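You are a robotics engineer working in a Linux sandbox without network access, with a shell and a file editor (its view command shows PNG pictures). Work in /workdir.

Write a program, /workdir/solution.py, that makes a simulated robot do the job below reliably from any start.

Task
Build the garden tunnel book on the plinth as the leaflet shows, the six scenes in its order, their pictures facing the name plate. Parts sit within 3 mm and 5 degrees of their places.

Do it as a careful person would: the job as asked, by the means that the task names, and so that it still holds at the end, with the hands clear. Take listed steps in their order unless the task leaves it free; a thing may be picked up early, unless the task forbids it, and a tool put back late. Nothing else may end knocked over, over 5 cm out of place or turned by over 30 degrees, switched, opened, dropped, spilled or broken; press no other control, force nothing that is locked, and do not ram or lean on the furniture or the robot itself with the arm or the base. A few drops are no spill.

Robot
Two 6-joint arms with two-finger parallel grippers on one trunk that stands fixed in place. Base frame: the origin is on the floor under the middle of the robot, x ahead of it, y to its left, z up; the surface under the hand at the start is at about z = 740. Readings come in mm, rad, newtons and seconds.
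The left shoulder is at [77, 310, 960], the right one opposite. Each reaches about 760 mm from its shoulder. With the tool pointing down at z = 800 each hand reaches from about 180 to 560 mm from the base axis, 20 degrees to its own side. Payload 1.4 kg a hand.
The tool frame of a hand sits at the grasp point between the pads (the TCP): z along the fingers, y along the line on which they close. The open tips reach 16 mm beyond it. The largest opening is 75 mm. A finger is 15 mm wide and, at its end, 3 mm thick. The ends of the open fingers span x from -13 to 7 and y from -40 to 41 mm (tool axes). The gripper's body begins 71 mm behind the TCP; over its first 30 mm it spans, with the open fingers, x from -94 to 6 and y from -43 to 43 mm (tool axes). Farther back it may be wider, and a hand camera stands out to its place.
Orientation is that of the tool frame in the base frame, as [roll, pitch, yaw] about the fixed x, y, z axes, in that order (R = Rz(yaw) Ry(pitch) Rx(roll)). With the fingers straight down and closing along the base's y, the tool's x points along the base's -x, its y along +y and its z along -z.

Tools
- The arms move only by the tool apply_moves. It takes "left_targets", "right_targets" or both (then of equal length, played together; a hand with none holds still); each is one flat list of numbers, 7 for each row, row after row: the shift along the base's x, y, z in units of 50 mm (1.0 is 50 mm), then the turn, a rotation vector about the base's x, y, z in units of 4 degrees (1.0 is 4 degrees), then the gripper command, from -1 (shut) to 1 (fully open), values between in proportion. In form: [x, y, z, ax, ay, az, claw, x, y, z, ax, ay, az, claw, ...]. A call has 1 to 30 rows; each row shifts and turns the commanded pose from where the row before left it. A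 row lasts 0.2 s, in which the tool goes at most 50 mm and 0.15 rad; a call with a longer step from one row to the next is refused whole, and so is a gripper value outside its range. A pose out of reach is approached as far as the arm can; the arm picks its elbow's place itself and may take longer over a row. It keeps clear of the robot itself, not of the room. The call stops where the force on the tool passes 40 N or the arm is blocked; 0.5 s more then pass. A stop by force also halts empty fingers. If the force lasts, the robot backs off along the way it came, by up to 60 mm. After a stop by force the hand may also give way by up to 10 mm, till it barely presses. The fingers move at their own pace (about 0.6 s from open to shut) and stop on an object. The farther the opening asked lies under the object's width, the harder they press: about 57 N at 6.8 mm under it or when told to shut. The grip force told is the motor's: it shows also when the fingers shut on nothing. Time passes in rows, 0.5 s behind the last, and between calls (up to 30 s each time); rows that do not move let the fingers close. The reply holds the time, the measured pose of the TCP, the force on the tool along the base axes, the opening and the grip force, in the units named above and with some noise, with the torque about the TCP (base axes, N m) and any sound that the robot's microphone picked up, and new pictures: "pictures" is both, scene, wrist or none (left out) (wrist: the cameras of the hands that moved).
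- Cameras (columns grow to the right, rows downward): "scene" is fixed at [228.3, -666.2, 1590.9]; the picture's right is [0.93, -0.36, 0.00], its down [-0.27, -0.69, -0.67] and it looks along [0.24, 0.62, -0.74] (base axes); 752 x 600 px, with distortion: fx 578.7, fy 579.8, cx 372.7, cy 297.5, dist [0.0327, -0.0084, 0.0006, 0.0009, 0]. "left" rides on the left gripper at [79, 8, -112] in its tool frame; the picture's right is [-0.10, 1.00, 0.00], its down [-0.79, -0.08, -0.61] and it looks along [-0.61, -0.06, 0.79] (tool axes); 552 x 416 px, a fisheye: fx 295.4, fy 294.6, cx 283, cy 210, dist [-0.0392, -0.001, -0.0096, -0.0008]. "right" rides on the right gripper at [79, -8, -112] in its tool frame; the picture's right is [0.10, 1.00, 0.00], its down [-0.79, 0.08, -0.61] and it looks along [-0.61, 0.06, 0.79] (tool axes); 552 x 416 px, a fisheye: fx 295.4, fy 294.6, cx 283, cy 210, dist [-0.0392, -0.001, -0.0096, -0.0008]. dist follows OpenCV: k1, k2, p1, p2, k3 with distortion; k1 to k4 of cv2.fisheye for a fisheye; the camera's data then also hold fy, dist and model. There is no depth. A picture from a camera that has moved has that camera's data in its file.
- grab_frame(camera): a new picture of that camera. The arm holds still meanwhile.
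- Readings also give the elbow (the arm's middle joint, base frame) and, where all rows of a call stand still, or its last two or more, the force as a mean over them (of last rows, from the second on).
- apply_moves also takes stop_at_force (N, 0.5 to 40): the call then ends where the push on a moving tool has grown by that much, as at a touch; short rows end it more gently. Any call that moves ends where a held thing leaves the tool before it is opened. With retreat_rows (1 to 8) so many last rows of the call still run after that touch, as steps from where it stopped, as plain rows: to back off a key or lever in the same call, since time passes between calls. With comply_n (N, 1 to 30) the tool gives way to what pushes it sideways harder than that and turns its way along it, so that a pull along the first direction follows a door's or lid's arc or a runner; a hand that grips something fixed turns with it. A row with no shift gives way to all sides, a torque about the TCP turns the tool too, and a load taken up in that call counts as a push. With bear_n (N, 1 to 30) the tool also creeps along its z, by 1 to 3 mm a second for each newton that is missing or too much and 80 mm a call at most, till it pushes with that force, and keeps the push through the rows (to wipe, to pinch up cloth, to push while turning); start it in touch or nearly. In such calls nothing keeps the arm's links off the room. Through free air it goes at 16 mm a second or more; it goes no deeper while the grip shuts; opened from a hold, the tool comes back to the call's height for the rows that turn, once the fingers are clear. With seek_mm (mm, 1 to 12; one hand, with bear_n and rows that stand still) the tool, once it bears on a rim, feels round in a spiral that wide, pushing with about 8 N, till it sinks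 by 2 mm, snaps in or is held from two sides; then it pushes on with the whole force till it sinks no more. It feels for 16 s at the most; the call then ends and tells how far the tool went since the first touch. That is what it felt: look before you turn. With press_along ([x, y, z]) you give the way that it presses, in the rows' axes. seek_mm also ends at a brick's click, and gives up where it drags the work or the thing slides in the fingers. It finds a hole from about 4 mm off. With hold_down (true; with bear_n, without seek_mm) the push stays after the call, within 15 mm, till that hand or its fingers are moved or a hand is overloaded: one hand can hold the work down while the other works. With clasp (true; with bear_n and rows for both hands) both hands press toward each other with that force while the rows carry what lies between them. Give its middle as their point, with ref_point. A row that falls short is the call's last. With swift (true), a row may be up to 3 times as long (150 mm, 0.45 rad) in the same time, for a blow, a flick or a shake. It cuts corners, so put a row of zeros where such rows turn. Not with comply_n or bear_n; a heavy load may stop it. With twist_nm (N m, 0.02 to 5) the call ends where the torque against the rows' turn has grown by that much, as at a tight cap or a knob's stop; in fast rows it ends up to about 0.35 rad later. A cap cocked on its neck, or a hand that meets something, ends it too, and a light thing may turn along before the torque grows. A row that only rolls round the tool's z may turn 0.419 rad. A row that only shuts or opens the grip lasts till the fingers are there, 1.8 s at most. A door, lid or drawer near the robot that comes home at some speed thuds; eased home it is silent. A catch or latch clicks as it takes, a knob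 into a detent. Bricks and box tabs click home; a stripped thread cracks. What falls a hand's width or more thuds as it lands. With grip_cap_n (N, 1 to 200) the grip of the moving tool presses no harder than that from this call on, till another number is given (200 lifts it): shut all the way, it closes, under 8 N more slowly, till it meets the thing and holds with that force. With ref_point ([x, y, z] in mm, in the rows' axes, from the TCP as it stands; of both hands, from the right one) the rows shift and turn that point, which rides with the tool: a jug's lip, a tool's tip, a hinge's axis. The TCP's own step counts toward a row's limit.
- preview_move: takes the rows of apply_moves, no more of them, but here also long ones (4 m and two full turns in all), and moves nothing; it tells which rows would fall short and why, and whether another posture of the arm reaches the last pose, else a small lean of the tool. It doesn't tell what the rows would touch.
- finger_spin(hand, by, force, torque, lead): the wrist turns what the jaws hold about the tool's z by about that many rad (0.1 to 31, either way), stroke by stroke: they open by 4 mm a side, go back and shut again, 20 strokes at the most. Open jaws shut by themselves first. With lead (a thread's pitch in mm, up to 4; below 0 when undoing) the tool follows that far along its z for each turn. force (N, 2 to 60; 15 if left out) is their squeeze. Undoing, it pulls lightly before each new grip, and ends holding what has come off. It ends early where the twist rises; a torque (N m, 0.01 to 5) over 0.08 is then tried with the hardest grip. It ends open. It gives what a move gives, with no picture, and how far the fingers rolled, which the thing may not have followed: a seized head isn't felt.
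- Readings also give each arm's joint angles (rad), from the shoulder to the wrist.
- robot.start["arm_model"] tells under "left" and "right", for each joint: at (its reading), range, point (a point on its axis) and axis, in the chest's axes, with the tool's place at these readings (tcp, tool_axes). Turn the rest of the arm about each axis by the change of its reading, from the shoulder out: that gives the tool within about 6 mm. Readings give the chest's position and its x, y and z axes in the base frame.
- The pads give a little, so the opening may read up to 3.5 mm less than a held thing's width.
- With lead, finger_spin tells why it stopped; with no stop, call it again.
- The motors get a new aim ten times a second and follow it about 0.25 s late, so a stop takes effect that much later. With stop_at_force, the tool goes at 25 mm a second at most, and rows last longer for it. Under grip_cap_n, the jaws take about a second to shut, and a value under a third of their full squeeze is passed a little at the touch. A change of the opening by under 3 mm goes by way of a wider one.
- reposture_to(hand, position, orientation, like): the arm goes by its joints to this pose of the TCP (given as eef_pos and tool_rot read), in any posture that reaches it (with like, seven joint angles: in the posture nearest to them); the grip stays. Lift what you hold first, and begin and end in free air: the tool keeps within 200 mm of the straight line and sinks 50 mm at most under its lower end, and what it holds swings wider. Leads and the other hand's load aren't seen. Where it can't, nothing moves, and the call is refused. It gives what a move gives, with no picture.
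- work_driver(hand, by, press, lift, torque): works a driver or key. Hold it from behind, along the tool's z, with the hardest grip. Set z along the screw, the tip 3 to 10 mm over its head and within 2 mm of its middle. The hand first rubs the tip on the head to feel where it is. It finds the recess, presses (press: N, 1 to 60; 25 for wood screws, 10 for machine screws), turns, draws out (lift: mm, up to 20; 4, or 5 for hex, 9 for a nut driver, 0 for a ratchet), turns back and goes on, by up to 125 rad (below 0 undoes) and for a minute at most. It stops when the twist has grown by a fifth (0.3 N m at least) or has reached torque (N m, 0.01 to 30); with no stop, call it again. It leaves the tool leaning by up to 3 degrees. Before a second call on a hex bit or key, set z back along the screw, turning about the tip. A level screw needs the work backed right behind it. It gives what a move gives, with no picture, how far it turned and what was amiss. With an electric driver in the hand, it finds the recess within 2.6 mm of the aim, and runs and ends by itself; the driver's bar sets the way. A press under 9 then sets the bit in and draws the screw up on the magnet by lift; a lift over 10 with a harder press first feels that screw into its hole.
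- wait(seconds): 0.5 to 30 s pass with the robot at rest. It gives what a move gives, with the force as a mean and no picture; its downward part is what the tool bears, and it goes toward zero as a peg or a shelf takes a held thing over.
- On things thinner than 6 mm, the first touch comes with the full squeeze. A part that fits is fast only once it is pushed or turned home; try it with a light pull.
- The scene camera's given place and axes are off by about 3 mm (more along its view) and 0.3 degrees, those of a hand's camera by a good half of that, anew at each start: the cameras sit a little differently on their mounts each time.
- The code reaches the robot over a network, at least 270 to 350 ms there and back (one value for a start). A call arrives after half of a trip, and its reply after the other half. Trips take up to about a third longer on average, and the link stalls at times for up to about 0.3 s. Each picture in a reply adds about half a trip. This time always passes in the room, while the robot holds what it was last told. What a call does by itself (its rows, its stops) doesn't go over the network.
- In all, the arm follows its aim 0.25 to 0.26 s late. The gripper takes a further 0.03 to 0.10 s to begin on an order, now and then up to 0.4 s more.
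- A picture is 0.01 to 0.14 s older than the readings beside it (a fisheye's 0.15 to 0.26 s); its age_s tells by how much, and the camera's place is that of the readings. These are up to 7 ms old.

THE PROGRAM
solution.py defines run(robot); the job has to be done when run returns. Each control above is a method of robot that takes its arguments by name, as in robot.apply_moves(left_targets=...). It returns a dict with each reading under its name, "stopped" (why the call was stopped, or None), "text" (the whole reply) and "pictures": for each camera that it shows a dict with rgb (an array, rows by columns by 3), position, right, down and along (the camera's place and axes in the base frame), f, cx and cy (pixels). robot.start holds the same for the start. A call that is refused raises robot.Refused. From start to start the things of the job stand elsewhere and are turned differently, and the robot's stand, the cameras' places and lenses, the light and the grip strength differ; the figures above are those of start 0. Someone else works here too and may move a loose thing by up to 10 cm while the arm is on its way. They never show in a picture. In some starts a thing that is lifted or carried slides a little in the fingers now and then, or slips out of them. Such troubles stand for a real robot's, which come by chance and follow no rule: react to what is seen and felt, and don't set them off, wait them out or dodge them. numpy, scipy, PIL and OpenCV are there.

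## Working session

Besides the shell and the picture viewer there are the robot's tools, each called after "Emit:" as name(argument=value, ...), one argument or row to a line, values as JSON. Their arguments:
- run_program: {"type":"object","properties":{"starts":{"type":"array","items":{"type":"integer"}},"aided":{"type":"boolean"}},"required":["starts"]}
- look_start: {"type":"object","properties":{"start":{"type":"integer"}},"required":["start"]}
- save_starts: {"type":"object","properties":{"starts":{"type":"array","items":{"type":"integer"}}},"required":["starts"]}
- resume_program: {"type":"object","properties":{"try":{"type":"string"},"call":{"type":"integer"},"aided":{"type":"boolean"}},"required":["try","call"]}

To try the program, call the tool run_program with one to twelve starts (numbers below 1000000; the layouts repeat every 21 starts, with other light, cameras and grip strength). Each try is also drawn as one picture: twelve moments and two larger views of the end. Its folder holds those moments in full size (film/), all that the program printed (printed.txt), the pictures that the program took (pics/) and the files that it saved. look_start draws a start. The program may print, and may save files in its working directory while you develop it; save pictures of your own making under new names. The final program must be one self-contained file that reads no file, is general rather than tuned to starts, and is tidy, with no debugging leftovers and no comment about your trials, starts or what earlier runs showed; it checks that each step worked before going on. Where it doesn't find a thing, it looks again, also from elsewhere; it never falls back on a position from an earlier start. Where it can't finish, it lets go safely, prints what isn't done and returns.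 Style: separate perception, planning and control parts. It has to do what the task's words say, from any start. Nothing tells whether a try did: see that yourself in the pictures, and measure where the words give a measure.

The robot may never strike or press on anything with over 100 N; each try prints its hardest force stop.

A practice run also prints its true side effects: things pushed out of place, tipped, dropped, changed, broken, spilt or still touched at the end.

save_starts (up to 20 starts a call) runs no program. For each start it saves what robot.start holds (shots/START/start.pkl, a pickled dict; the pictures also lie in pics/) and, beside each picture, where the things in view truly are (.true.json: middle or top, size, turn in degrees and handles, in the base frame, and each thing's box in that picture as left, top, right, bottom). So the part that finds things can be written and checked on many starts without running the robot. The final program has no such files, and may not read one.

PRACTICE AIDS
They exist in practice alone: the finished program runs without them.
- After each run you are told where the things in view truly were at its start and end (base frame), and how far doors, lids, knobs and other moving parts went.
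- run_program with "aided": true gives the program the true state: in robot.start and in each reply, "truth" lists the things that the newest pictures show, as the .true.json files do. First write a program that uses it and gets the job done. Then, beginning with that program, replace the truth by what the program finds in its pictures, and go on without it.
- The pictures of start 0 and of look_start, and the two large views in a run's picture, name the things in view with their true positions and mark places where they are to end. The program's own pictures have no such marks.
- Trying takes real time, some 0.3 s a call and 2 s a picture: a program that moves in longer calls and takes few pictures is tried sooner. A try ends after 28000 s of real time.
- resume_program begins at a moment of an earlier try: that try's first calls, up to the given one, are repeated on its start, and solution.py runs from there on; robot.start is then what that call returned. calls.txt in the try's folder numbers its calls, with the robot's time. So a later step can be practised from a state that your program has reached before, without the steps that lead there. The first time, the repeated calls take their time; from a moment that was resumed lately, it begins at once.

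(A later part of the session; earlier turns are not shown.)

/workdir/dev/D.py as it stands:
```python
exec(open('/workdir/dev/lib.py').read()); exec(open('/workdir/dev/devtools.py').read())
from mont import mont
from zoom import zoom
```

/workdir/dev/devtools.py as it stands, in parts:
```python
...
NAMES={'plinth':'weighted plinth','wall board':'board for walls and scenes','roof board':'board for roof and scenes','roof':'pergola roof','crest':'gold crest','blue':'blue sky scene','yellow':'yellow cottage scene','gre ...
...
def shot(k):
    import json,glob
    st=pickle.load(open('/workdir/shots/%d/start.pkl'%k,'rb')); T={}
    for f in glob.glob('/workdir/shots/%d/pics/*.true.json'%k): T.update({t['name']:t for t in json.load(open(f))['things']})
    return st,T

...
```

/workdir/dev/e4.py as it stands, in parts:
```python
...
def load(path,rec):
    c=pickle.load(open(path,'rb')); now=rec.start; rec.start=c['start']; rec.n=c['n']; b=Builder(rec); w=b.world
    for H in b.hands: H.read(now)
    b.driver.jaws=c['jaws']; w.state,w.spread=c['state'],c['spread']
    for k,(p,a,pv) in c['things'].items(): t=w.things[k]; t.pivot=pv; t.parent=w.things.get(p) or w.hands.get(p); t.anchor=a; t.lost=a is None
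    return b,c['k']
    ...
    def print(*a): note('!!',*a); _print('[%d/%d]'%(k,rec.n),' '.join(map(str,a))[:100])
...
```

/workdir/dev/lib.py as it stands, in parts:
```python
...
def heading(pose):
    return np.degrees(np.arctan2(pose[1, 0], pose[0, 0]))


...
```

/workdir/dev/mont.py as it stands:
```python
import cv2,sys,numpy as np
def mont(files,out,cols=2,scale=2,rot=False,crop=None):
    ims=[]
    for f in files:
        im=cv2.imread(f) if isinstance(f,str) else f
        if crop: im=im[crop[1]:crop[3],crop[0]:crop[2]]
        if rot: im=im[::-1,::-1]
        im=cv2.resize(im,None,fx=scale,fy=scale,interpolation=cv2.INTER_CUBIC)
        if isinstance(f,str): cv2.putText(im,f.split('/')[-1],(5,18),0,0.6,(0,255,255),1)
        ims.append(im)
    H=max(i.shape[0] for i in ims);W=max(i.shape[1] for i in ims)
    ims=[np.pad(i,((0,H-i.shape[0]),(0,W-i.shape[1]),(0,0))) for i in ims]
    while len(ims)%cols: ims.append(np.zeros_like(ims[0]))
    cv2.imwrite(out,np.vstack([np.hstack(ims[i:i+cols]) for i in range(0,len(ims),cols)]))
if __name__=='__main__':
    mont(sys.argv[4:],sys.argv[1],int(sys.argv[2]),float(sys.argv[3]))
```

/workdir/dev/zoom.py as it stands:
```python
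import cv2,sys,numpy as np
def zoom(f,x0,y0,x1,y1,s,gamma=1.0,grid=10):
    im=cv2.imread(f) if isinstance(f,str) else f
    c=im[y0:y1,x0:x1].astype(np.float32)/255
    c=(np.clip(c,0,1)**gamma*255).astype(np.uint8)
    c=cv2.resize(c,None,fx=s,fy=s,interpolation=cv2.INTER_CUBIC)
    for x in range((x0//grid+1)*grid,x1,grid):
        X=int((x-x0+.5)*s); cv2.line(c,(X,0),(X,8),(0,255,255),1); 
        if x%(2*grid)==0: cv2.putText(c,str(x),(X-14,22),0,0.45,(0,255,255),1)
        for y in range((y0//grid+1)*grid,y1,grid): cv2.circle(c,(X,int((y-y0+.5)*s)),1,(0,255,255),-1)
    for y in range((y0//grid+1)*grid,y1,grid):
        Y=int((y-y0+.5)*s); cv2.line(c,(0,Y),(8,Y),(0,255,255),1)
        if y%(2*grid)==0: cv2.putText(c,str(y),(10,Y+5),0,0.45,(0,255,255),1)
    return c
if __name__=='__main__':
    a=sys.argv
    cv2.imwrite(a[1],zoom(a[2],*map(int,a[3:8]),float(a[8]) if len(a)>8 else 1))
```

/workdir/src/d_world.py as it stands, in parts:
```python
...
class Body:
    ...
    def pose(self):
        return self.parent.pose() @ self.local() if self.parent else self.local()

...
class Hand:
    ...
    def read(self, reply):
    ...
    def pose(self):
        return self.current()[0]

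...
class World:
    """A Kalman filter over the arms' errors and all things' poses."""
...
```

Emit:
run_program(
  starts=[81,88,90,92,93,94,95,96,97,98,99,100],
)

```text
start 81: the program ran to its end; ended at 625 s after 358 calls; force stops 0; side effects: none; picture: runs/016_start81/film.png
truly, at the start (base frame, mm): weighted plinth middle [491.0, -69.0, 753.0], turned 10.0 degrees; grooved wall middle [560.0, 333.0, 799.0], turned -98.0 degrees; grooved wall middle [552.0, 278.0, 799.0], turned -98.0 degrees; blue sky scene middle [603.0, 153.0, 786.0], turned -98.0 degrees; yellow cottage scene middle [516.0, 166.0, 786.0], turned -98.0 degrees; green fence scene middle [472.0, 172.0, 786.0], turned -98.0 degrees; purple vine scene middle [510.0, -246.0, 786.0], turned -89.0 degrees; pink blossom scene middle [559.0, 160.0, 786.0], turned -98.0 degrees; cream arch scene middle [576.0, -244.0, 786.0], turned -89.0 degrees; pergola roof middle [471.0, -445.0, 760.0], turned 140.0 degrees; gold crest middle [626.0, -373.0, 772.0], turned -89.0 degrees; board for roof and scenes middle [558.0, -316.0, 750.0], turned -89.0 degrees; board for walls and scenes middle [545.0, 232.0, 751.0], turned -98.0 degrees
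truly, at the end (base frame, mm): weighted plinth middle [329.0, 1.0, 753.0], turned -47.0 degrees; grooved wall middle [363.0, -35.0, 802.0], turned 133.0 degrees; grooved wall middle [295.0, 38.0, 802.0], turned -47.0 degrees; blue sky scene middle [358.0, 28.0, 803.0], turned -47.0 degrees; yellow cottage scene middle [346.0, 17.0, 803.0], turned -47.0 degrees; green fence scene middle [334.0, 7.0, 803.0], turned -47.0 degrees; purple vine scene middle [323.0, -4.0, 803.0], turned -47.0 degrees; pink blossom scene middle [311.0, -15.0, 803.0], turned -47.0 degrees; cream arch scene middle [300.0, -25.0, 803.0], turned -47.0 degrees; pergola roof middle [329.0, 2.0, 853.0], turned -47.0 degrees; gold crest middle [330.0, 2.0, 871.0], turned -47.0 degrees; board for roof and scenes middle [558.0, -317.0, 750.0], turned -89.0 degrees; board for walls and scenes middle [545.0, 232.0, 751.0], turned -98.0 degrees

start 88: the program ran to its end; ended at 595 s after 352 calls; force stops 0; side effects: none; picture: runs/016_start88/film.png
truly, at the start (base frame, mm): weighted plinth middle [455.0, 12.0, 753.0], turned 131.0 degrees; grooved wall middle [549.0, 375.0, 799.0], turned -94.0 degrees; grooved wall middle [545.0, 320.0, 799.0], turned -94.0 degrees; blue sky scene middle [605.0, 199.0, 786.0], turned -94.0 degrees; yellow cottage scene middle [517.0, 205.0, 786.0], turned -94.0 degrees; green fence scene middle [473.0, 208.0, 786.0], turned -94.0 degrees; purple vine scene middle [480.0, -209.0, 786.0], turned -82.0 degrees; pink blossom scene middle [561.0, 202.0, 786.0], turned -94.0 degrees; cream arch scene middle [545.0, -199.0, 786.0], turned -82.0 degrees; pergola roof middle [462.0, -389.0, 760.0], turned -146.0 degrees; gold crest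 middle [610.0, -321.0, 772.0], turned -82.0 degrees; board for walls and scenes middle [542.0, 274.0, 751.0], turned -94.0 degrees; board for roof and scenes middle [536.0, -273.0, 750.0], turned -82.0 degrees
truly, at the end (base frame, mm): weighted plinth middle [324.0, 7.0, 753.0], turned 133.0 degrees; grooved wall middle [291.0, 43.0, 802.0], turned -47.0 degrees; grooved wall middle [358.0, -30.0, 802.0], turned 133.0 degrees; blue sky scene middle [295.0, -21.0, 803.0], turned 133.0 degrees; yellow cottage scene middle [307.0, -9.0, 803.0], turned 133.0 degrees; green fence scene middle [318.0, 1.0, 803.0], turned 133.0 degrees; purple vine scene middle [331.0, 12.0, 803.0], turned 133.0 degrees; pink blossom scene middle [342.0, 23.0, 803.0], turned 133.0 degrees; cream arch scene middle [353.0, 35.0, 803.0], turned 133.0 degrees; pergola roof middle [325.0, 7.0, 853.0], turned -47.0 degrees; gold crest middle [326.0, 7.0, 871.0], turned 133.0 degrees; board for roof and scenes middle [535.0, -273.0, 750.0], turned -82.0 degrees; board for walls and scenes middle [542.0, 274.0, 751.0], turned -94.0 degrees

start 90: the program ran to its end; ended at 587 s after 353 calls; force stops 0; side effects: none; picture: runs/016_start90/film.png
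truly, at the start (base frame, mm): weighted plinth middle [493.0, 85.0, 753.0], turned -9.0 degrees; grooved wall middle [525.0, 428.0, 799.0], turned -90.0 degrees; grooved wall middle [525.0, 373.0, 799.0], turned -90.0 degrees; blue sky scene middle [594.0, 257.0, 786.0], turned -90.0 degrees; yellow cottage scene middle [506.0, 256.0, 786.0], turned -90.0 degrees; green fence scene middle [462.0, 256.0, 786.0], turned -90.0 degrees; purple vine scene middle [492.0, -136.0, 786.0], turned -87.0 degrees; pink blossom scene middle [550.0, 257.0, 786.0], turned -90.0 degrees; cream arch scene middle [558.0, -133.0, 786.0], turned -87.0 degrees; pergola roof middle [455.0, -338.0, 760.0], turned -57.0 degrees; gold crest middle [610.0, -260.0, 772.0], turned -87.0 degrees; board for roof and scenes middle [542.0, -205.0, 750.0], turned -87.0 degrees; board for walls and scenes middle [525.0, 326.0, 751.0], turned -90.0 degrees
truly, at the end (base frame, mm): weighted plinth middle [321.0, 7.0, 753.0], turned -48.0 degrees; grooved wall middle [355.0, -29.0, 802.0], turned 132.0 degrees; grooved wall middle [288.0, 44.0, 802.0], turned -48.0 degrees; blue sky scene middle [351.0, 34.0, 803.0], turned -48.0 degrees; yellow cottage scene middle [339.0, 24.0, 803.0], turned -48.0 degrees; green fence scene middle [327.0, 12.0, 803.0], turned -48.0 degrees; purple vine scene middle [316.0, 1.0, 803.0], turned -48.0 degrees; pink blossom scene middle [304.0, -9.0, 803.0], turned -47.0 degrees; cream arch scene middle [293.0, -20.0, 803.0], turned -48.0 degrees; pergola roof middle [322.0, 8.0, 853.0], turned 132.0 degrees; gold crest middle [322.0, 8.0, 871.0], turned -48.0 degrees; board for walls and scenes middle [525.0, 326.0, 751.0], turned -90.0 degrees; board for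 roof and scenes middle [542.0, -206.0, 750.0], turned -87.0 degrees

start 92: the program ran to its end; ended at 624 s after 362 calls; force stops 0; side effects: none; picture: runs/016_start92/film.png
truly, at the start (base frame, mm): weighted plinth middle [430.0, 38.0, 753.0], turned 7.0 degrees; grooved wall middle [556.0, 414.0, 799.0], turned -105.0 degrees; grooved wall middle [542.0, 361.0, 799.0], turned -105.0 degrees; blue sky scene middle [578.0, 231.0, 786.0], turned -105.0 degrees; yellow cottage scene middle [493.0, 253.0, 786.0], turned -105.0 degrees; green fence scene middle [451.0, 264.0, 786.0], turned -105.0 degrees; purple vine scene middle [515.0, -140.0, 786.0], turned -92.0 degrees; pink blossom scene middle [536.0, 242.0, 786.0], turned -105.0 degrees; cream arch scene middle [581.0, -142.0, 786.0], turned -92.0 degrees; pergola roof middle [432.0, -308.0, 757.0], turned -104.0 degrees; gold crest middle [623.0, -274.0, 772.0], turned -92.0 degrees; board for walls and scenes middle [530.0, 316.0, 751.0], turned -105.0 degrees
truly, at the end (base frame, mm): weighted plinth middle [322.0, 5.0, 753.0], turned -48.0 degrees; grooved wall middle [355.0, -31.0, 802.0], turned 133.0 degrees; grooved wall middle [289.0, 42.0, 802.0], turned -48.0 degrees; blue sky scene middle [352.0, 32.0, 803.0], turned -48.0 degrees; yellow cottage scene middle [340.0, 21.0, 803.0], turned -48.0 degrees; green fence scene middle [328.0, 11.0, 803.0], turned -48.0 degrees; purple vine scene middle [316.0, 0.0, 803.0], turned -48.0 degrees; pink blossom scene middle [305.0, -11.0, 803.0], turned -48.0 degrees; cream arch scene middle [293.0, -22.0, 803.0], turned -48.0 degrees; pergola roof middle [322.0, 6.0, 853.0], turned 132.0 degrees; gold crest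 middle [322.0, 6.0, 871.0], turned -48.0 degrees; board for walls and scenes middle [530.0, 316.0, 751.0], turned -105.0 degrees; board for roof and scenes middle [559.0, -213.0, 750.0], turned -92.0 degrees
[3/41] the first wall has slid down in the fingers
[11/290] the fingers have missed the roof

start 93: the program ran to its end; ended at 632 s after 353 calls; force stops 0; side effects: none; picture: runs/016_start93/film.png
truly, at the start (base frame, mm): weighted plinth middle [414.0, 76.0, 753.0], turned -31.0 degrees; grooved wall middle [551.0, 424.0, 799.0], turned -94.0 degrees; grooved wall middle [547.0, 369.0, 799.0], turned -94.0 degrees; blue sky scene middle [608.0, 249.0, 786.0], turned -94.0 degrees; yellow cottage scene middle [520.0, 254.0, 786.0], turned -94.0 degrees; green fence scene middle [476.0, 257.0, 786.0], turned -94.0 degrees; purple vine scene middle [467.0, -159.0, 786.0], turned -75.0 degrees; pink blossom scene middle [564.0, 251.0, 786.0], turned -94.0 degrees; cream arch scene middle [530.0, -141.0, 786.0], turned -75.0 degrees; pergola roof middle [506.0, -369.0, 759.0], turned -102.0 degrees; gold crest middle [610.0, -254.0, 772.0], turned -75.0 degrees; board for walls and scenes middle [544.0, 323.0, 751.0], turned -94.0 degrees; board for roof and scenes middle [531.0, -216.0, 750.0], turned -75.0 degrees
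truly, at the end (base frame, mm): weighted plinth middle [327.0, 2.0, 753.0], turned -48.0 degrees; grooved wall middle [360.0, -34.0, 802.0], turned 132.0 degrees; grooved wall middle [293.0, 39.0, 802.0], turned -47.0 degrees; blue sky scene middle [357.0, 29.0, 803.0], turned -47.0 degrees; yellow cottage scene middle [344.0, 19.0, 803.0], turned -48.0 degrees; green fence scene middle [333.0, 7.0, 803.0], turned -48.0 degrees; purple vine scene middle [321.0, -3.0, 803.0], turned -47.0 degrees; pink blossom scene middle [309.0, -13.0, 803.0], turned -48.0 degrees; cream arch scene middle [298.0, -25.0, 803.0], turned -48.0 degrees; pergola roof middle [327.0, 2.0, 853.0], turned 133.0 degrees; gold crest middle [327.0, 2.0, 871.0], turned -47.0 degrees; board for walls and scenes middle [544.0, 323.0, 751.0], turned -94.0 degrees; board for roof and scenes middle [530.0, -216.0, 750.0], turned -75.0 degrees

start 94: the program ran to its end; ended at 601 s after 357 calls; force stops 0; side effects: none; picture: runs/016_start94/film.png
truly, at the start (base frame, mm): weighted plinth middle [428.0, 11.0, 753.0], turned -93.0 degrees; grooved wall middle [536.0, 380.0, 799.0], turned -89.0 degrees; grooved wall middle [536.0, 325.0, 799.0], turned -89.0 degrees; blue sky scene middle [606.0, 210.0, 786.0], turned -89.0 degrees; yellow cottage scene middle [518.0, 209.0, 786.0], turned -89.0 degrees; green fence scene middle [474.0, 208.0, 786.0], turned -89.0 degrees; purple vine scene middle [484.0, -198.0, 786.0], turned -90.0 degrees; pink blossom scene middle [562.0, 209.0, 786.0], turned -89.0 degrees; cream arch scene middle [550.0, -198.0, 786.0], turned -90.0 degrees; pergola roof middle [393.0, -217.0, 756.0], turned -84.0 degrees; gold crest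 middle [596.0, -328.0, 772.0], turned -90.0 degrees; board for walls and scenes middle [537.0, 279.0, 751.0], turned -89.0 degrees; board for roof and scenes middle [530.0, -270.0, 750.0], turned -90.0 degrees
truly, at the end (base frame, mm): weighted plinth middle [331.0, 6.0, 753.0], turned -46.0 degrees; grooved wall middle [365.0, -29.0, 802.0], turned 134.0 degrees; grooved wall middle [296.0, 42.0, 802.0], turned -46.0 degrees; blue sky scene middle [360.0, 34.0, 803.0], turned -46.0 degrees; yellow cottage scene middle [348.0, 23.0, 803.0], turned -47.0 degrees; green fence scene middle [336.0, 12.0, 803.0], turned -47.0 degrees; purple vine scene middle [324.0, 2.0, 803.0], turned -46.0 degrees; pink blossom scene middle [314.0, -10.0, 803.0], turned -47.0 degrees; cream arch scene middle [302.0, -20.0, 803.0], turned -46.0 degrees; pergola roof middle [331.0, 7.0, 853.0], turned 134.0 degrees; gold crest middle [331.0, 7.0, 871.0], turned -46.0 degrees; board for roof and scenes middle [530.0, -270.0, 750.0], turned -90.0 degrees; board for walls and scenes middle [537.0, 279.0, 751.0], turned -89.0 degrees

start 95: the program ran to its end; ended at 673 s after 389 calls; force stops 0; side effects: none; picture: runs/016_start95/film.png
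truly, at the start (base frame, mm): weighted plinth middle [513.0, 73.0, 753.0], turned 80.0 degrees; grooved wall middle [538.0, 420.0, 799.0], turned -91.0 degrees; grooved wall middle [537.0, 365.0, 799.0], turned -91.0 degrees; blue sky scene middle [604.0, 247.0, 786.0], turned -91.0 degrees; yellow cottage scene middle [516.0, 249.0, 786.0], turned -91.0 degrees; green fence scene middle [472.0, 249.0, 786.0], turned -91.0 degrees; purple vine scene middle [512.0, -137.0, 786.0], turned -97.0 degrees; pink blossom scene middle [560.0, 248.0, 786.0], turned -91.0 degrees; cream arch scene middle [578.0, -145.0, 786.0], turned -97.0 degrees; pergola roof middle [431.0, -133.0, 757.0], turned 91.0 degrees; gold crest middle [608.0, -280.0, 772.0], turned -97.0 degrees; board for walls and scenes middle [537.0, 318.0, 751.0], turned -91.0 degrees
truly, at the end (base frame, mm): weighted plinth middle [310.0, 24.0, 753.0], turned 132.0 degrees; grooved wall middle [277.0, 61.0, 802.0], turned -48.0 degrees; grooved wall middle [343.0, -12.0, 802.0], turned 132.0 degrees; blue sky scene middle [281.0, -2.0, 803.0], turned 132.0 degrees; yellow cottage scene middle [292.0, 8.0, 803.0], turned 132.0 degrees; green fence scene middle [303.0, 20.0, 803.0], turned 132.0 degrees; purple vine scene middle [316.0, 30.0, 803.0], turned 132.0 degrees; pink blossom scene middle [328.0, 41.0, 803.0], turned 132.0 degrees; cream arch scene middle [339.0, 52.0, 803.0], turned 132.0 degrees; pergola roof middle [311.0, 25.0, 853.0], turned 132.0 degrees; gold crest middle [311.0, 25.0, 871.0], turned 132.0 degrees; board for walls and scenes middle [537.0, 318.0, 751.0], turned -91.0 degrees; board for roof and scenes middle [549.0, -214.0, 750.0], turned -97.0 degrees

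start 96: the program ran to its end; ended at 619 s after 382 calls; force stops 0; side effects: none; picture: runs/016_start96/film.png
truly, at the start (base frame, mm): weighted plinth middle [487.0, 52.0, 753.0], turned 15.0 degrees; grooved wall middle [545.0, 427.0, 799.0], turned -91.0 degrees; grooved wall middle [544.0, 372.0, 799.0], turned -91.0 degrees; blue sky scene middle [610.0, 254.0, 786.0], turned -91.0 degrees; yellow cottage scene middle [522.0, 256.0, 786.0], turned -91.0 degrees; green fence scene middle [478.0, 256.0, 786.0], turned -91.0 degrees; purple vine scene middle [499.0, -164.0, 786.0], turned -85.0 degrees; pink blossom scene middle [566.0, 255.0, 786.0], turned -91.0 degrees; cream arch scene middle [565.0, -159.0, 786.0], turned -85.0 degrees; pergola roof middle [428.0, -313.0, 757.0], turned 179.0 degrees; gold crest middle [622.0, -284.0, 772.0], turned -85.0 degrees; board for roof and scenes middle [551.0, -232.0, 750.0], turned -85.0 degrees; board for walls and scenes middle [543.0, 325.0, 751.0], turned -91.0 degrees
truly, at the end (base frame, mm): weighted plinth middle [322.0, 6.0, 753.0], turned -48.0 degrees; grooved wall middle [356.0, -30.0, 802.0], turned 132.0 degrees; grooved wall middle [289.0, 43.0, 802.0], turned -48.0 degrees; blue sky scene middle [353.0, 32.0, 803.0], turned -48.0 degrees; yellow cottage scene middle [341.0, 22.0, 803.0], turned -48.0 degrees; green fence scene middle [329.0, 11.0, 803.0], turned -48.0 degrees; purple vine scene middle [316.0, 2.0, 803.0], turned -48.0 degrees; pink blossom scene middle [305.0, -10.0, 803.0], turned -48.0 degrees; cream arch scene middle [292.0, -20.0, 803.0], turned -48.0 degrees; pergola roof middle [322.0, 7.0, 853.0], turned 132.0 degrees; gold crest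 middle [321.0, 7.0, 871.0], turned -48.0 degrees; board for walls and scenes middle [543.0, 325.0, 751.0], turned -91.0 degrees; board for roof and scenes middle [551.0, -232.0, 750.0], turned -85.0 degrees

start 97: the program ran to its end; ended at 604 s after 359 calls; force stops 0; side effects: none; picture: runs/016_start97/film.png
truly, at the start (base frame, mm): weighted plinth middle [354.0, 28.0, 753.0], turned 129.0 degrees; grooved wall middle [533.0, 438.0, 799.0], turned -96.0 degrees; grooved wall middle [527.0, 383.0, 799.0], turned -96.0 degrees; blue sky scene middle [583.0, 260.0, 786.0], turned -96.0 degrees; yellow cottage scene middle [495.0, 269.0, 786.0], turned -96.0 degrees; green fence scene middle [452.0, 274.0, 786.0], turned -96.0 degrees; purple vine scene middle [484.0, -168.0, 786.0], turned -83.0 degrees; pink blossom scene middle [539.0, 265.0, 786.0], turned -96.0 degrees; cream arch scene middle [550.0, -160.0, 786.0], turned -83.0 degrees; pergola roof middle [468.0, -357.0, 760.0], turned -150.0 degrees; gold crest middle [611.0, -284.0, 772.0], turned -83.0 degrees; board for walls and scenes middle [522.0, 337.0, 751.0], turned -96.0 degrees; board for roof and scenes middle [539.0, -234.0, 750.0], turned -83.0 degrees
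truly, at the end (base frame, mm): weighted plinth middle [332.0, -1.0, 753.0], turned 130.0 degrees; grooved wall middle [301.0, 37.0, 802.0], turned -50.0 degrees; grooved wall middle [364.0, -39.0, 802.0], turned 130.0 degrees; blue sky scene middle [302.0, -27.0, 803.0], turned 130.0 degrees; yellow cottage scene middle [314.0, -17.0, 803.0], turned 129.0 degrees; green fence scene middle [326.0, -7.0, 803.0], turned 130.0 degrees; purple vine scene middle [339.0, 5.0, 803.0], turned 129.0 degrees; pink blossom scene middle [350.0, 15.0, 803.0], turned 130.0 degrees; cream arch scene middle [364.0, 24.0, 803.0], turned 130.0 degrees; pergola roof middle [332.0, 0.0, 853.0], turned -51.0 degrees; gold crest middle [332.0, 0.0, 871.0], turned 129.0 degrees; board for walls and scenes middle [522.0, 337.0, 751.0], turned -96.0 degrees; board for roof and scenes middle [538.0, -234.0, 750.0], turned -84.0 degrees

start 98: the program ran to its end; ended at 610 s after 355 calls; force stops 0; side effects: none; picture: runs/016_start98/film.png
truly, at the start (base frame, mm): weighted plinth middle [497.0, 103.0, 753.0], turned 43.0 degrees; grooved wall middle [523.0, 481.0, 799.0], turned -89.0 degrees; grooved wall middle [524.0, 426.0, 799.0], turned -89.0 degrees; blue sky scene middle [593.0, 311.0, 786.0], turned -89.0 degrees; yellow cottage scene middle [505.0, 310.0, 786.0], turned -89.0 degrees; green fence scene middle [461.0, 309.0, 786.0], turned -89.0 degrees; purple vine scene middle [478.0, -103.0, 786.0], turned -84.0 degrees; pink blossom scene middle [549.0, 310.0, 786.0], turned -89.0 degrees; cream arch scene middle [544.0, -96.0, 786.0], turned -84.0 degrees; pergola roof middle [495.0, -281.0, 760.0], turned 112.0 degrees; gold crest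 middle [604.0, -220.0, 772.0], turned -84.0 degrees; board for walls and scenes middle [524.0, 380.0, 751.0], turned -89.0 degrees; board for roof and scenes middle [532.0, -170.0, 750.0], turned -84.0 degrees
truly, at the end (base frame, mm): weighted plinth middle [324.0, 17.0, 753.0], turned -47.0 degrees; grooved wall middle [358.0, -20.0, 802.0], turned 133.0 degrees; grooved wall middle [290.0, 53.0, 802.0], turned -47.0 degrees; blue sky scene middle [354.0, 44.0, 803.0], turned -47.0 degrees; yellow cottage scene middle [342.0, 34.0, 803.0], turned -47.0 degrees; green fence scene middle [330.0, 22.0, 803.0], turned -47.0 degrees; purple vine scene middle [318.0, 12.0, 803.0], turned -47.0 degrees; pink blossom scene middle [307.0, 0.0, 803.0], turned -47.0 degrees; cream arch scene middle [295.0, -10.0, 803.0], turned -46.0 degrees; pergola roof middle [324.0, 16.0, 853.0], turned -47.0 degrees; gold crest middle [324.0, 17.0, 871.0], turned -47.0 degrees; board for walls and scenes middle [524.0, 380.0, 751.0], turned -89.0 degrees; board for roof and scenes middle [532.0, -170.0, 750.0], turned -84.0 degrees

start 99: the program ran to its end; ended at 638 s after 364 calls; force stops 0; side effects: none; picture: runs/016_start99/film.png
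truly, at the start (base frame, mm): weighted plinth middle [350.0, 97.0, 753.0], turned 113.0 degrees; grooved wall middle [552.0, 486.0, 799.0], turned -104.0 degrees; grooved wall middle [538.0, 433.0, 799.0], turned -104.0 degrees; blue sky scene middle [575.0, 303.0, 786.0], turned -104.0 degrees; yellow cottage scene middle [490.0, 325.0, 786.0], turned -104.0 degrees; green fence scene middle [447.0, 336.0, 786.0], turned -104.0 degrees; purple vine scene middle [499.0, -100.0, 786.0], turned -84.0 degrees; pink blossom scene middle [533.0, 314.0, 786.0], turned -104.0 degrees; cream arch scene middle [564.0, -94.0, 786.0], turned -84.0 degrees; pergola roof middle [471.0, -263.0, 760.0], turned -168.0 degrees; gold crest middle [624.0, -218.0, 772.0], turned -84.0 degrees; board for walls and scenes middle [527.0, 388.0, 751.0], turned -104.0 degrees; board for roof and scenes middle [552.0, -167.0, 750.0], turned -84.0 degrees
truly, at the end (base frame, mm): weighted plinth middle [323.0, 8.0, 753.0], turned 131.0 degrees; grooved wall middle [290.0, 46.0, 802.0], turned -49.0 degrees; grooved wall middle [355.0, -29.0, 802.0], turned 131.0 degrees; blue sky scene middle [292.0, -18.0, 803.0], turned 131.0 degrees; yellow cottage scene middle [305.0, -8.0, 803.0], turned 131.0 degrees; green fence scene middle [317.0, 2.0, 803.0], turned 131.0 degrees; purple vine scene middle [328.0, 14.0, 803.0], turned 131.0 degrees; pink blossom scene middle [341.0, 24.0, 803.0], turned 131.0 degrees; cream arch scene middle [353.0, 34.0, 803.0], turned 131.0 degrees; pergola roof middle [322.0, 8.0, 853.0], turned -49.0 degrees; gold crest middle [322.0, 9.0, 871.0], turned 131.0 degrees; board for walls and scenes middle [527.0, 388.0, 751.0], turned -104.0 degrees; board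 for roof and scenes middle [550.0, -167.0, 750.0], turned -84.0 degrees

start 100: the program ran to its end; ended at 654 s after 377 calls; force stops 0; side effects: none; picture: runs/016_start100/film.png
truly, at the start (base frame, mm): weighted plinth middle [387.0, -35.0, 753.0], turned 120.0 degrees; grooved wall middle [538.0, 321.0, 799.0], turned -93.0 degrees; grooved wall middle [535.0, 266.0, 799.0], turned -93.0 degrees; blue sky scene middle [597.0, 146.0, 786.0], turned -93.0 degrees; yellow cottage scene middle [510.0, 150.0, 786.0], turned -93.0 degrees; green fence scene middle [466.0, 153.0, 786.0], turned -93.0 degrees; purple vine scene middle [493.0, -235.0, 786.0], turned -92.0 degrees; pink blossom scene middle [553.0, 148.0, 786.0], turned -93.0 degrees; cream arch scene middle [559.0, -236.0, 786.0], turned -92.0 degrees; pergola roof middle [418.0, -384.0, 758.0], turned -148.0 degrees; gold crest middle [602.0, -368.0, 772.0], turned -92.0 degrees; board for walls and scenes middle [533.0, 219.0, 751.0], turned -93.0 degrees; board for roof and scenes middle [537.0, -308.0, 750.0], turned -92.0 degrees
truly, at the end (base frame, mm): weighted plinth middle [322.0, -2.0, 753.0], turned 130.0 degrees; grooved wall middle [290.0, 36.0, 802.0], turned -49.0 degrees; grooved wall middle [354.0, -39.0, 802.0], turned 130.0 degrees; blue sky scene middle [291.0, -28.0, 803.0], turned 130.0 degrees; yellow cottage scene middle [304.0, -17.0, 803.0], turned 130.0 degrees; green fence scene middle [316.0, -7.0, 803.0], turned 130.0 degrees; purple vine scene middle [328.0, 4.0, 803.0], turned 130.0 degrees; pink blossom scene middle [341.0, 14.0, 803.0], turned 130.0 degrees; cream arch scene middle [353.0, 24.0, 803.0], turned 130.0 degrees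; pergola roof middle [322.0, -1.0, 853.0], turned -50.0 degrees; gold crest middle [322.0, -1.0, 871.0], turned 130.0 degrees; board for roof and scenes middle [537.0, -308.0, 750.0], turned -92.0 degrees; board for walls and scenes middle [533.0, 219.0, 751.0], turned -93.0 degrees
```

```bash
cd /workdir; ls runs/016_start92 runs/016_start92/film; ls runs/016_start92/pics | tail -5; sed -n '/== step 3/,/== step 4/p' runs/016_start92/notes.txt | cut -c1-200; sed -n '/== step 11/,/offset/p' runs/016_start92/notes.txt | cut -c1-200;  sed -n '/== step 13/,$p' runs/016_start92/notes.txt | cut -c1-200
```

```text
runs/016_start92:
00.ck
01.ck
02.ck
03.ck
04.ck
05.ck
06.ck
07.ck
08.ck
09.ck
10.ck
11.ck
12.ck
13.ck
calls.txt
film
film.png
log.pkl
notes.txt
pics
printed.txt
solution.py
views.pkl

runs/016_start92/film:
00_0s.png
01_34s.png
02_64s.png
03_100s.png
04_127s.png
05_159s.png
06_199s.png
07_251s.png
08_310s.png
09_411s.png
10_509s.png
11_624s.png
400_left.png
403_right.json
403_right.png
406_left.json
406_left.png
== step 3 call 33 t 79.90 real 125 cpu 17
take first wall left flip 0 tilt 10
   look l first wall cres 8/82 BL 738/83 BR 223/97 W1 223/80 W2 475/78 blue 55/95 yell 214/78 gree 251/66 purp 11/86 pink 213/79 crea 45/76 f 57/98 f 60/100
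   aim [-1.54  0.18 49.96] lean 0.04 joints [-0.1   0.96  0.78  1.26  1.54 -0.38]
   look l first wall cres 7/64 BL 774/74 BR 184/98 W1 176/59 W2 616/81 blue 31/88 yell 243/72 gree 267/72 pink 223/83 crea 38/79 f 57/98 f 60/95
   aim [ 0.54 -0.33  1.44] lean 0.02 joints [-0.1   1.    0.89  1.12  1.54 -0.39]
   closing lean 0 abs 0.02
   shut 14.50 [-0.69 -0.32  0.29  0.14 -0.05  0.39]
!! the first wall has slid down in the fingers
   look l first wall cres 6/96 BL 733/76 BR 204/97 W1 185/54 W2 573/79 blue 42/95 yell 225/78 gree 266/71 purp 6/75 pink 229/82 crea 42/78
   look l first wall cres 6/96 BL 737/76 BR 204/96 W1 187/55 W2 576/80 blue 44/94 yell 224/75 gree 265/69 purp 6/83 pink 229/82 crea 43/75
   look r first wall plin 537/88 BL 354/91 W1 833/82 W2 98/30 blue 33/92 yell 23/49 gree 23/44 pink 32/76 f 97/67 f 91/14
   look l first wall plin 442/91 BL 131/78 BR 202/91 W1 160/88 yell 7/83 purp 63/90 crea 26/80
  offset 0.96 14.08 [ 0.03 -0.95 14.08 -0.03 -1.1  -0.29] in hand [-1.35 -0.12 -2.79  0.44  0.59 -0.02]
   look r first wall plin 510/87 BL 353/90 W1 824/84 W2 99/31 blue 33/87 yell 23/59 gree 22/35 pink 31/75 f 97/67 f 91/18
   look l first wall plin 446/91 BL 106/71 BR 204/94 W1 158/90 yell 7/81 purp 71/92 crea 26/83
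  offset 1.22 6.49 [ 0.2   1.21  6.49  0.1  -0.3   0.22] in hand [-1.28 -0.11 -2.92  0.33  0.58 -0.01]
   look r first wall plin 479/87 BL 352/89 W1 822/84 W2 99/38 blue 33/94 yell 23/57 gree 22/43 pink 30/74 f 97/67 f 91/16
   look l first wall plin 461/89 BL 101/81 BR 204/94 W1 176/89 yell 6/79 purp 70/95 crea 27/82
  offset 1.17 2.26 [ 0.75  1.16  2.26  0.16 -0.2   0.27] in hand [-1.22 -0.1  -2.97  0.27  0.58  0.  ]
   look r first wall plin 437/85 BL 353/89 W1 766/91 W2 94/27 blue 33/89 yell 24/50 gree 22/41 pink 31/63 f 97/67 f 91/15
   look l first wall plin 451/92 BL 57/72 BR 213/91 W1 215/90 purp 73/85 crea 31/78
  offset 0.60 -11.50 [ -0.25   0.59 -11.5    0.09   0.09   0.22] in hand [-1.15 -0.11 -3.1   0.33  0.56 -0.03]
   look r first wall plin 436/86 BL 353/88 W1 766/90 W2 99/38 blue 33/87 yell 23/40 gree 22/38 pink 30/59 f 97/65 f 91/17
   look l first wall plin 495/87 BL 53/81 BR 210/94 W1 213/90 purp 74/83 crea 30/77
  offset 0.63 -13.85 [ -0.04   0.63 -13.85   0.23   0.27   0.2 ] in hand [-0.9  -0.13 -3.32  0.39  0.51 -0.02]
   look r first wall plin 437/86 BL 351/88 W1 773/91 W2 93/42 blue 33/87 yell 25/48 gree 22/45 pink 29/59 f 97/68 f 91/15
  seated 1 0.79 0.01 [-0.29  0.78  0.01  0.15  0.07 -0.1 ]
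== step 4 call 64 t 127.20 real 211 cpu 25
== step 11 call 282 t 485.10 real 871 cpu 80
take roof right flip 0 tilt 10
   look r roof plin 42/93 roof 780/86 cres 53/49 BR 598/72 W1 16/52 f 62/74 f 60/70
   aim [ 1.51 -1.96 40.12] lean -3.60 joints [ 0.03  0.45  1.96  0.57  1.42 -1.34]
   look r roof plin 27/97 roof 634/85 cres 56/51 BR 464/89 W1 4/80 f 62/40 f 61/37
   aim [ 0.19  0.21 -0.44] lean -3.60 joints [ 0.03  0.54  2.02  0.4   1.43 -1.34]
   closing lean 0 abs 0.00
   shut 29.00 [ 0.88  0.69  1.25 -0.01  0.01 -0.04]
!! the fingers have missed the roof
take roof right flip 0 tilt 10
   look r roof plin 39/95 roof 783/86 cres 53/59 BR 584/77 W1 15/55 f 63/59 f 59/52
   aim [ 0.75 -4.57 36.93] lean -3.60 joints [ 0.03  0.46  1.97  0.54  1.43 -1.34]
   look r roof plin 26/100 roof 629/86 cres 56/59 BR 459/89 f 63/33 f 61/36
   aim [-0.21 -0.11 -0.4 ] lean -3.60 joints [ 0.03  0.54  2.02  0.41  1.43 -1.34]
   closing lean 0 abs 0.00
   shut 23.50 [-0.06  0.4   0.38 -0.24  0.13 -0.15]
   look r roof plin 34/79 roof 624/86 cres 57/67 BR 501/85 W1 6/82
   look l roof plin 345/94 roof 390/78 cres 21/80 BR 340/95 W1 135/74 W2 127/38 blue 31/90 yell 17/46 pink 9/72 f 75/41 f 85/54
   look r roof plin 226/98 roof 615/88 BL 427/69 BR 36/95 W1 140/74 W2 79/54 blue 40/72 yell 38/85 pink 77/73 crea 103/64
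  offset 4.47 14.09 [-4.34 -0.46 14.09 -0.35  0.08 -0.14] in hand [ 0.46 -0.07  0.17 -0.13 -0.27 -0.13]
== step 13 call 355 t 599.50 real 1084 cpu 94
   look r roof plin 336/76 roof 508/82 cres 50/77 BL 263/85 BR 287/98 W1 140/55 W2 134/86 purp 58/23 pink 77/44 crea 126/51 f 97/71 f 88/64
   look l roof plin 369/75 roof 458/81 cres 51/69 BR 376/99 W1 115/94 W2 88/85 blue 31/33 yell 12/69 gree 14/75 f 90/23 f 92/57
final first wall [-53.05   0.69  12.39  -0.04   0.29  -0.  ]
 second wall [ 53.36  -0.46  12.19  -0.15   0.43 179.85]
 blue [ 0.27 39.83 26.47 -0.02  0.31 -0.31]
 yellow [ 0.61 24.08 27.54  0.05 -0.12 -0.1 ]
 green [ 0.73  7.77 27.36  0.04  0.16 -0.72]
 purple [ 0.37 -6.69 26.14  1.14 -0.41 -0.28]
 pink [  0.31 -23.61  27.53  -0.03   0.13  -0.26]
 cream [  0.36 -39.7   25.93   0.17   0.01  -0.32]
 roof [ -0.05   0.2  102.18  -0.01   0.03   0.04]
 crest [  0.09   0.2  107.96  -0.01   0.13   0.08]

plinth [321.43   7.49 739.8   -0.03   0.12 -47.87]
roof [321.76   7.63 841.98  -0.02   0.15 -47.83]
crest [321.87   7.52 847.75   0.01   0.25 -47.79]
wall board [ 531.22  316.89  740.13   -0.14    0.01 -104.88]
roof board [ 557.88 -212.34  740.17    0.03    0.04  -92.17]
first wall [286.38  47.29 752.28   0.05   0.41 -47.87]
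second wall [356.91 -32.4  751.89   0.18   0.4  131.98]
blue [351.2   34.   766.21   0.08   0.42 -48.18]
yellow [339.76  23.18 767.3   -0.03  -0.01 -47.97]
green [327.75  12.15 767.15   0.08   0.25 -48.59]
purple [316.78   2.72 765.95   0.87  -0.74 -48.14]
pink [304.19  -8.59 767.35  -0.     0.26 -48.12]
cream [292.29 -19.42 765.78   0.14   0.06 -48.18]
```

View /workdir/runs/016_start97/film.png

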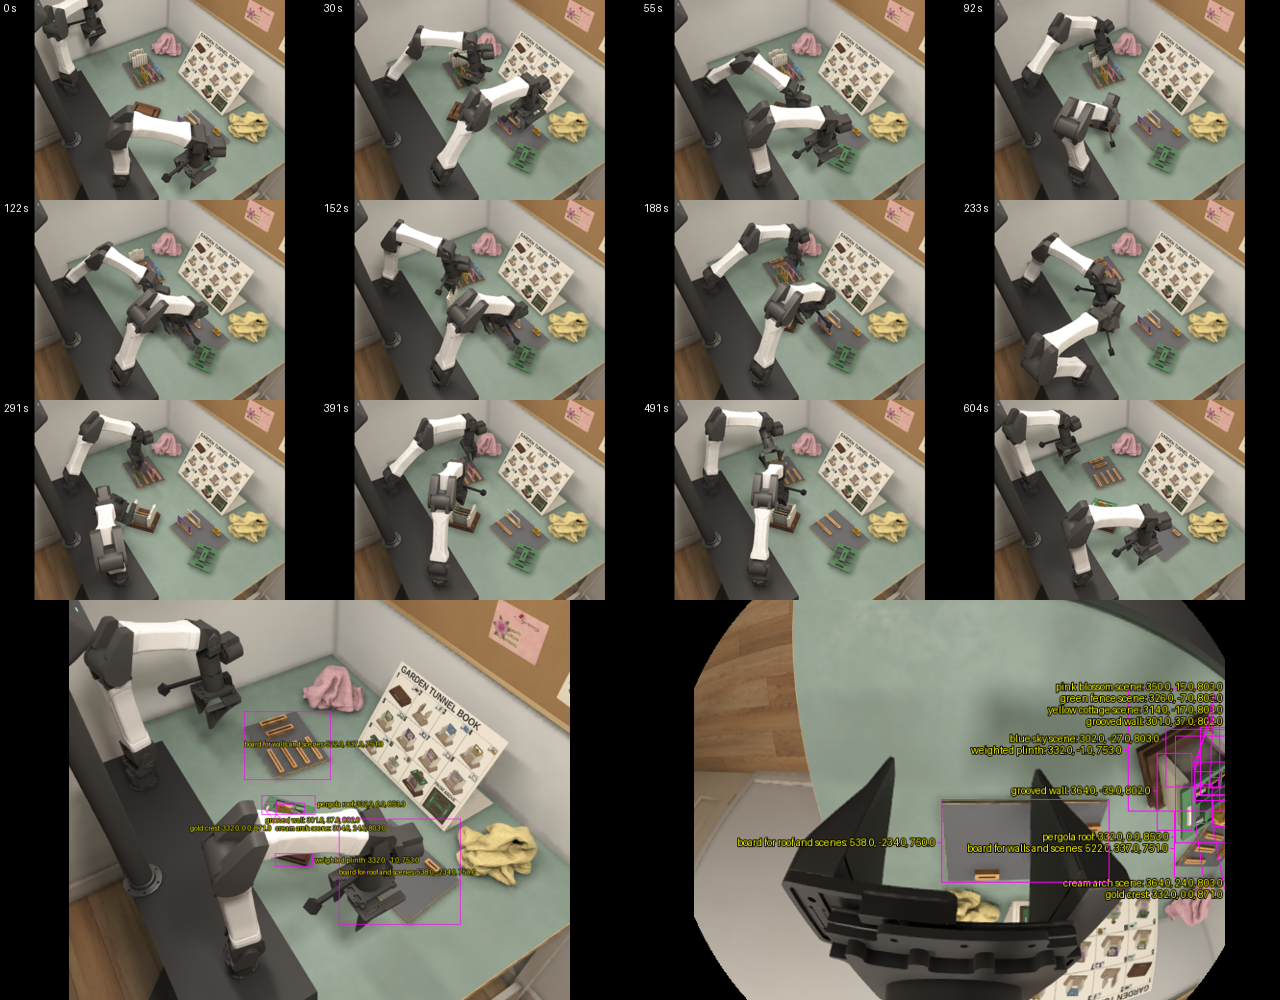

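```bash
cd /workdir && cat > dev/t33.py <<'EOF'
exec(open('/workdir/dev/D.py').read())
import glob,os
for d in sorted(glob.glob('/workdir/runs/%s_*'%sys.argv[1]),key=lambda d:int(d.split('start')[1])):
    k=int(d.split('start')[1]); st,T=shot(k%21); line='%d '%k
    for ck,names in (('01',('plinth','roof','wall board','roof board')),('11',('roof',))):
        if not os.path.exists(d+'/%s.ck'%ck): continue
        c=pickle.load(open(d+'/%s.ck'%ck,'rb')); w=World(c['start']); w.state=c['state']
        for n,(p,a,pv) in c['things'].items(): t=w.things[n]; t.pivot=pv; t.parent=w.things.get(p); t.anchor=a
        for n in names:
            if NAMES[n] in T:
                e=w.things[n].pose(); t=T[NAMES[n]]; dy=(heading(e)-t['yaw']+90)%180-90; dd=e[:2,3]-t['centre'][:2]
                line+='%s%s %s %.0f | '%('*** ' if np.linalg.norm(dd)>10 else '',n,dd.round(),dy)
    print(line)
EOF
python dev/t33.py 015; python dev/t33.py 016; python dev/t33.py 014; grep -h "second guess \(plinth\|roof\)" runs/016*/notes.txt | awk '$NF>0.55' | sort | uniq -c | head -30
```

```text
80 plinth [0. 2.] 0 | roof [4. 1.] 1 | wall board [-2.  2.] 0 | roof board [3. 1.] 1 | roof [3. 0.] 1 | 
81 *** plinth [12. 16.] 90 | roof [1. 0.] -0 | wall board [2. 1.] -0 | roof board [ 1. -1.] 0 | 
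82 plinth [-1. -0.] 1 | roof [ 1. -0.] -0 | wall board [-2.  0.] 0 | roof board [1. 1.] 1 | roof [1. 1.] -0 | 
83 plinth [1. 0.] -0 | roof [-0.  0.] -0 | wall board [ 3. -1.] -0 | roof board [-1. -1.] -0 | roof [-1.  1.] 0 | 
84 plinth [ 2. -0.] 0 | roof [4. 0.] 0 | wall board [ 1. -0.] 0 | roof board [ 3. -1.] 1 | roof [3. 0.] 1 | 
85 plinth [-0. -1.] -0 | roof [-1. -1.] -0 | wall board [ 1. -1.] -0 | roof board [-1. -1.] 0 | roof [-1. -0.] 0 | 
86 plinth [ 1. -1.] 0 | roof [1. 1.] 0 | wall board [ 3. -0.] -0 | roof board [ 1. -1.] -0 | *** roof [-53. 264.] 0 | 
87 plinth [ 1. -2.] -1 | roof [-1. -1.] -0 | wall board [ 4. -1.] -0 | roof board [ 0. -1.] -0 | roof [-2.  0.] 0 | 
88 plinth [0. 1.] -0 | roof [-1.  0.] 0 | wall board [2. 1.] -0 | roof board [-0.  0.] 0 | 
89 plinth [-0. -0.] -0 | roof [2. 0.] 0 | wall board [1. 1.] 0 | roof board [1. 1.] 0 | roof [2. 2.] 1 | 
90 plinth [0. 1.] 0 | roof [ 1. -0.] -0 | wall board [1. 1.] 0 | roof board [1. 1.] -0 | 
91 plinth [ 1. -1.] 0 | roof [-1. -2.] -1 | wall board [ 2. -1.] -1 | roof board [-1. -2.] -0 | roof [-1. -1.] -0 | 
81 plinth [ 1. -1.] -1 | roof [-1.  0.] -1 | wall board [ 5. -1.] -1 | roof board [-0. -2.] -0 | roof [-2.  0.] -0 | 
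88 plinth [-0.  1.] -0 | roof [-2. -1.] 0 | wall board [2. 0.] -0 | roof board [-1. -0.] 0 | roof [-1.  0.] 0 | 
90 plinth [2. 1.] 0 | roof [1. 0.] -0 | wall board [4. 1.] 0 | roof board [2. 1.] -0 | roof [-1. -0.] -0 | 
92 plinth [-0.  1.] 1 | roof [3. 1.] 0 | wall board [-1.  2.] 1 | roof board [2. 2.] 0 | roof [-1.  2.] -0 | 
93 plinth [-0.  1.] -0 | roof [0. 1.] -0 | wall board [ 0. -0.] 0 | roof board [-0.  1.] 0 | roof [0. 1.] -0 | 
94 plinth [ 1. -2.] -0 | roof [ 1. -1.] -1 | wall board [ 3. -2.] -1 | roof board [-1. -2.] -0 | roof [ 1. -2.] -0 | 
95 plinth [0. 0.] 1 | roof [2. 0.] 0 | wall board [1. 1.] -0 | roof board [1. 0.] 0 | roof [1. 1.] 0 | 
96 plinth [ 2. -2.] -0 | roof [ 1. -3.] -0 | wall board [ 4. -2.] -0 | roof board [ 1. -3.] -0 | roof [ 1. -2.] -0 | 
97 plinth [-1. -0.] -0 | roof [-0. -1.] -0 | wall board [ 0. -1.] 0 | roof board [-0. -0.] -0 | roof [-0. -1.] 0 | 
98 plinth [ 0. -1.] -0 | roof [ 0. -2.] -0 | wall board [ 2. -0.] -0 | roof board [ 0. -1.] 0 | roof [ 1. -1.] -0 | 
99 plinth [ 0. -4.] 1 | roof [ 1. -3.] -0 | wall board [-1. -2.] -0 | roof board [ 1. -2.] -0 | roof [-0. -2.] 0 | 
100 plinth [-0. -0.] -0 | roof [ 0. -0.] -0 | wall board [1. 0.] 0 | roof board [-0. -1.] 0 | roof [1. 0.] 0 | 
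63 plinth [-6.  4.] 1 | roof [-1.  5.] 1 | *** wall board [-8.  6.] 1 | roof board [-3.  5.] 1 | roof [-5.  4.] 1 | 
64 *** plinth [12. -1.] -0 | *** roof [14. -1.] 0 | *** wall board [11.  0.] 0 | *** roof board [14.  0.] 0 | *** roof [14. -0.] 0 | 
66 *** plinth [  9. -17.] -2 | *** roof [ -2. -16.] -2 | *** wall board [ 21. -16.] -2 | *** roof board [  1. -16.] -2 | 
68 plinth [ 4. -7.] -1 | roof [ 1. -7.] -0 | *** wall board [ 9. -8.] -1 | roof board [ 0. -8.] -0 | 
71 plinth [ 1. -6.] -1 | roof [-4. -6.] -1 | wall board [ 6. -8.] -1 | roof board [-2. -8.] -1 | *** roof [-6. -9.] -1 | 
78 *** plinth [ 6. 14.] 3 | *** roof [22. 20.] 3 | *** wall board [-8. 23.] 2 | *** roof board [17. 23.] 2 | 
```

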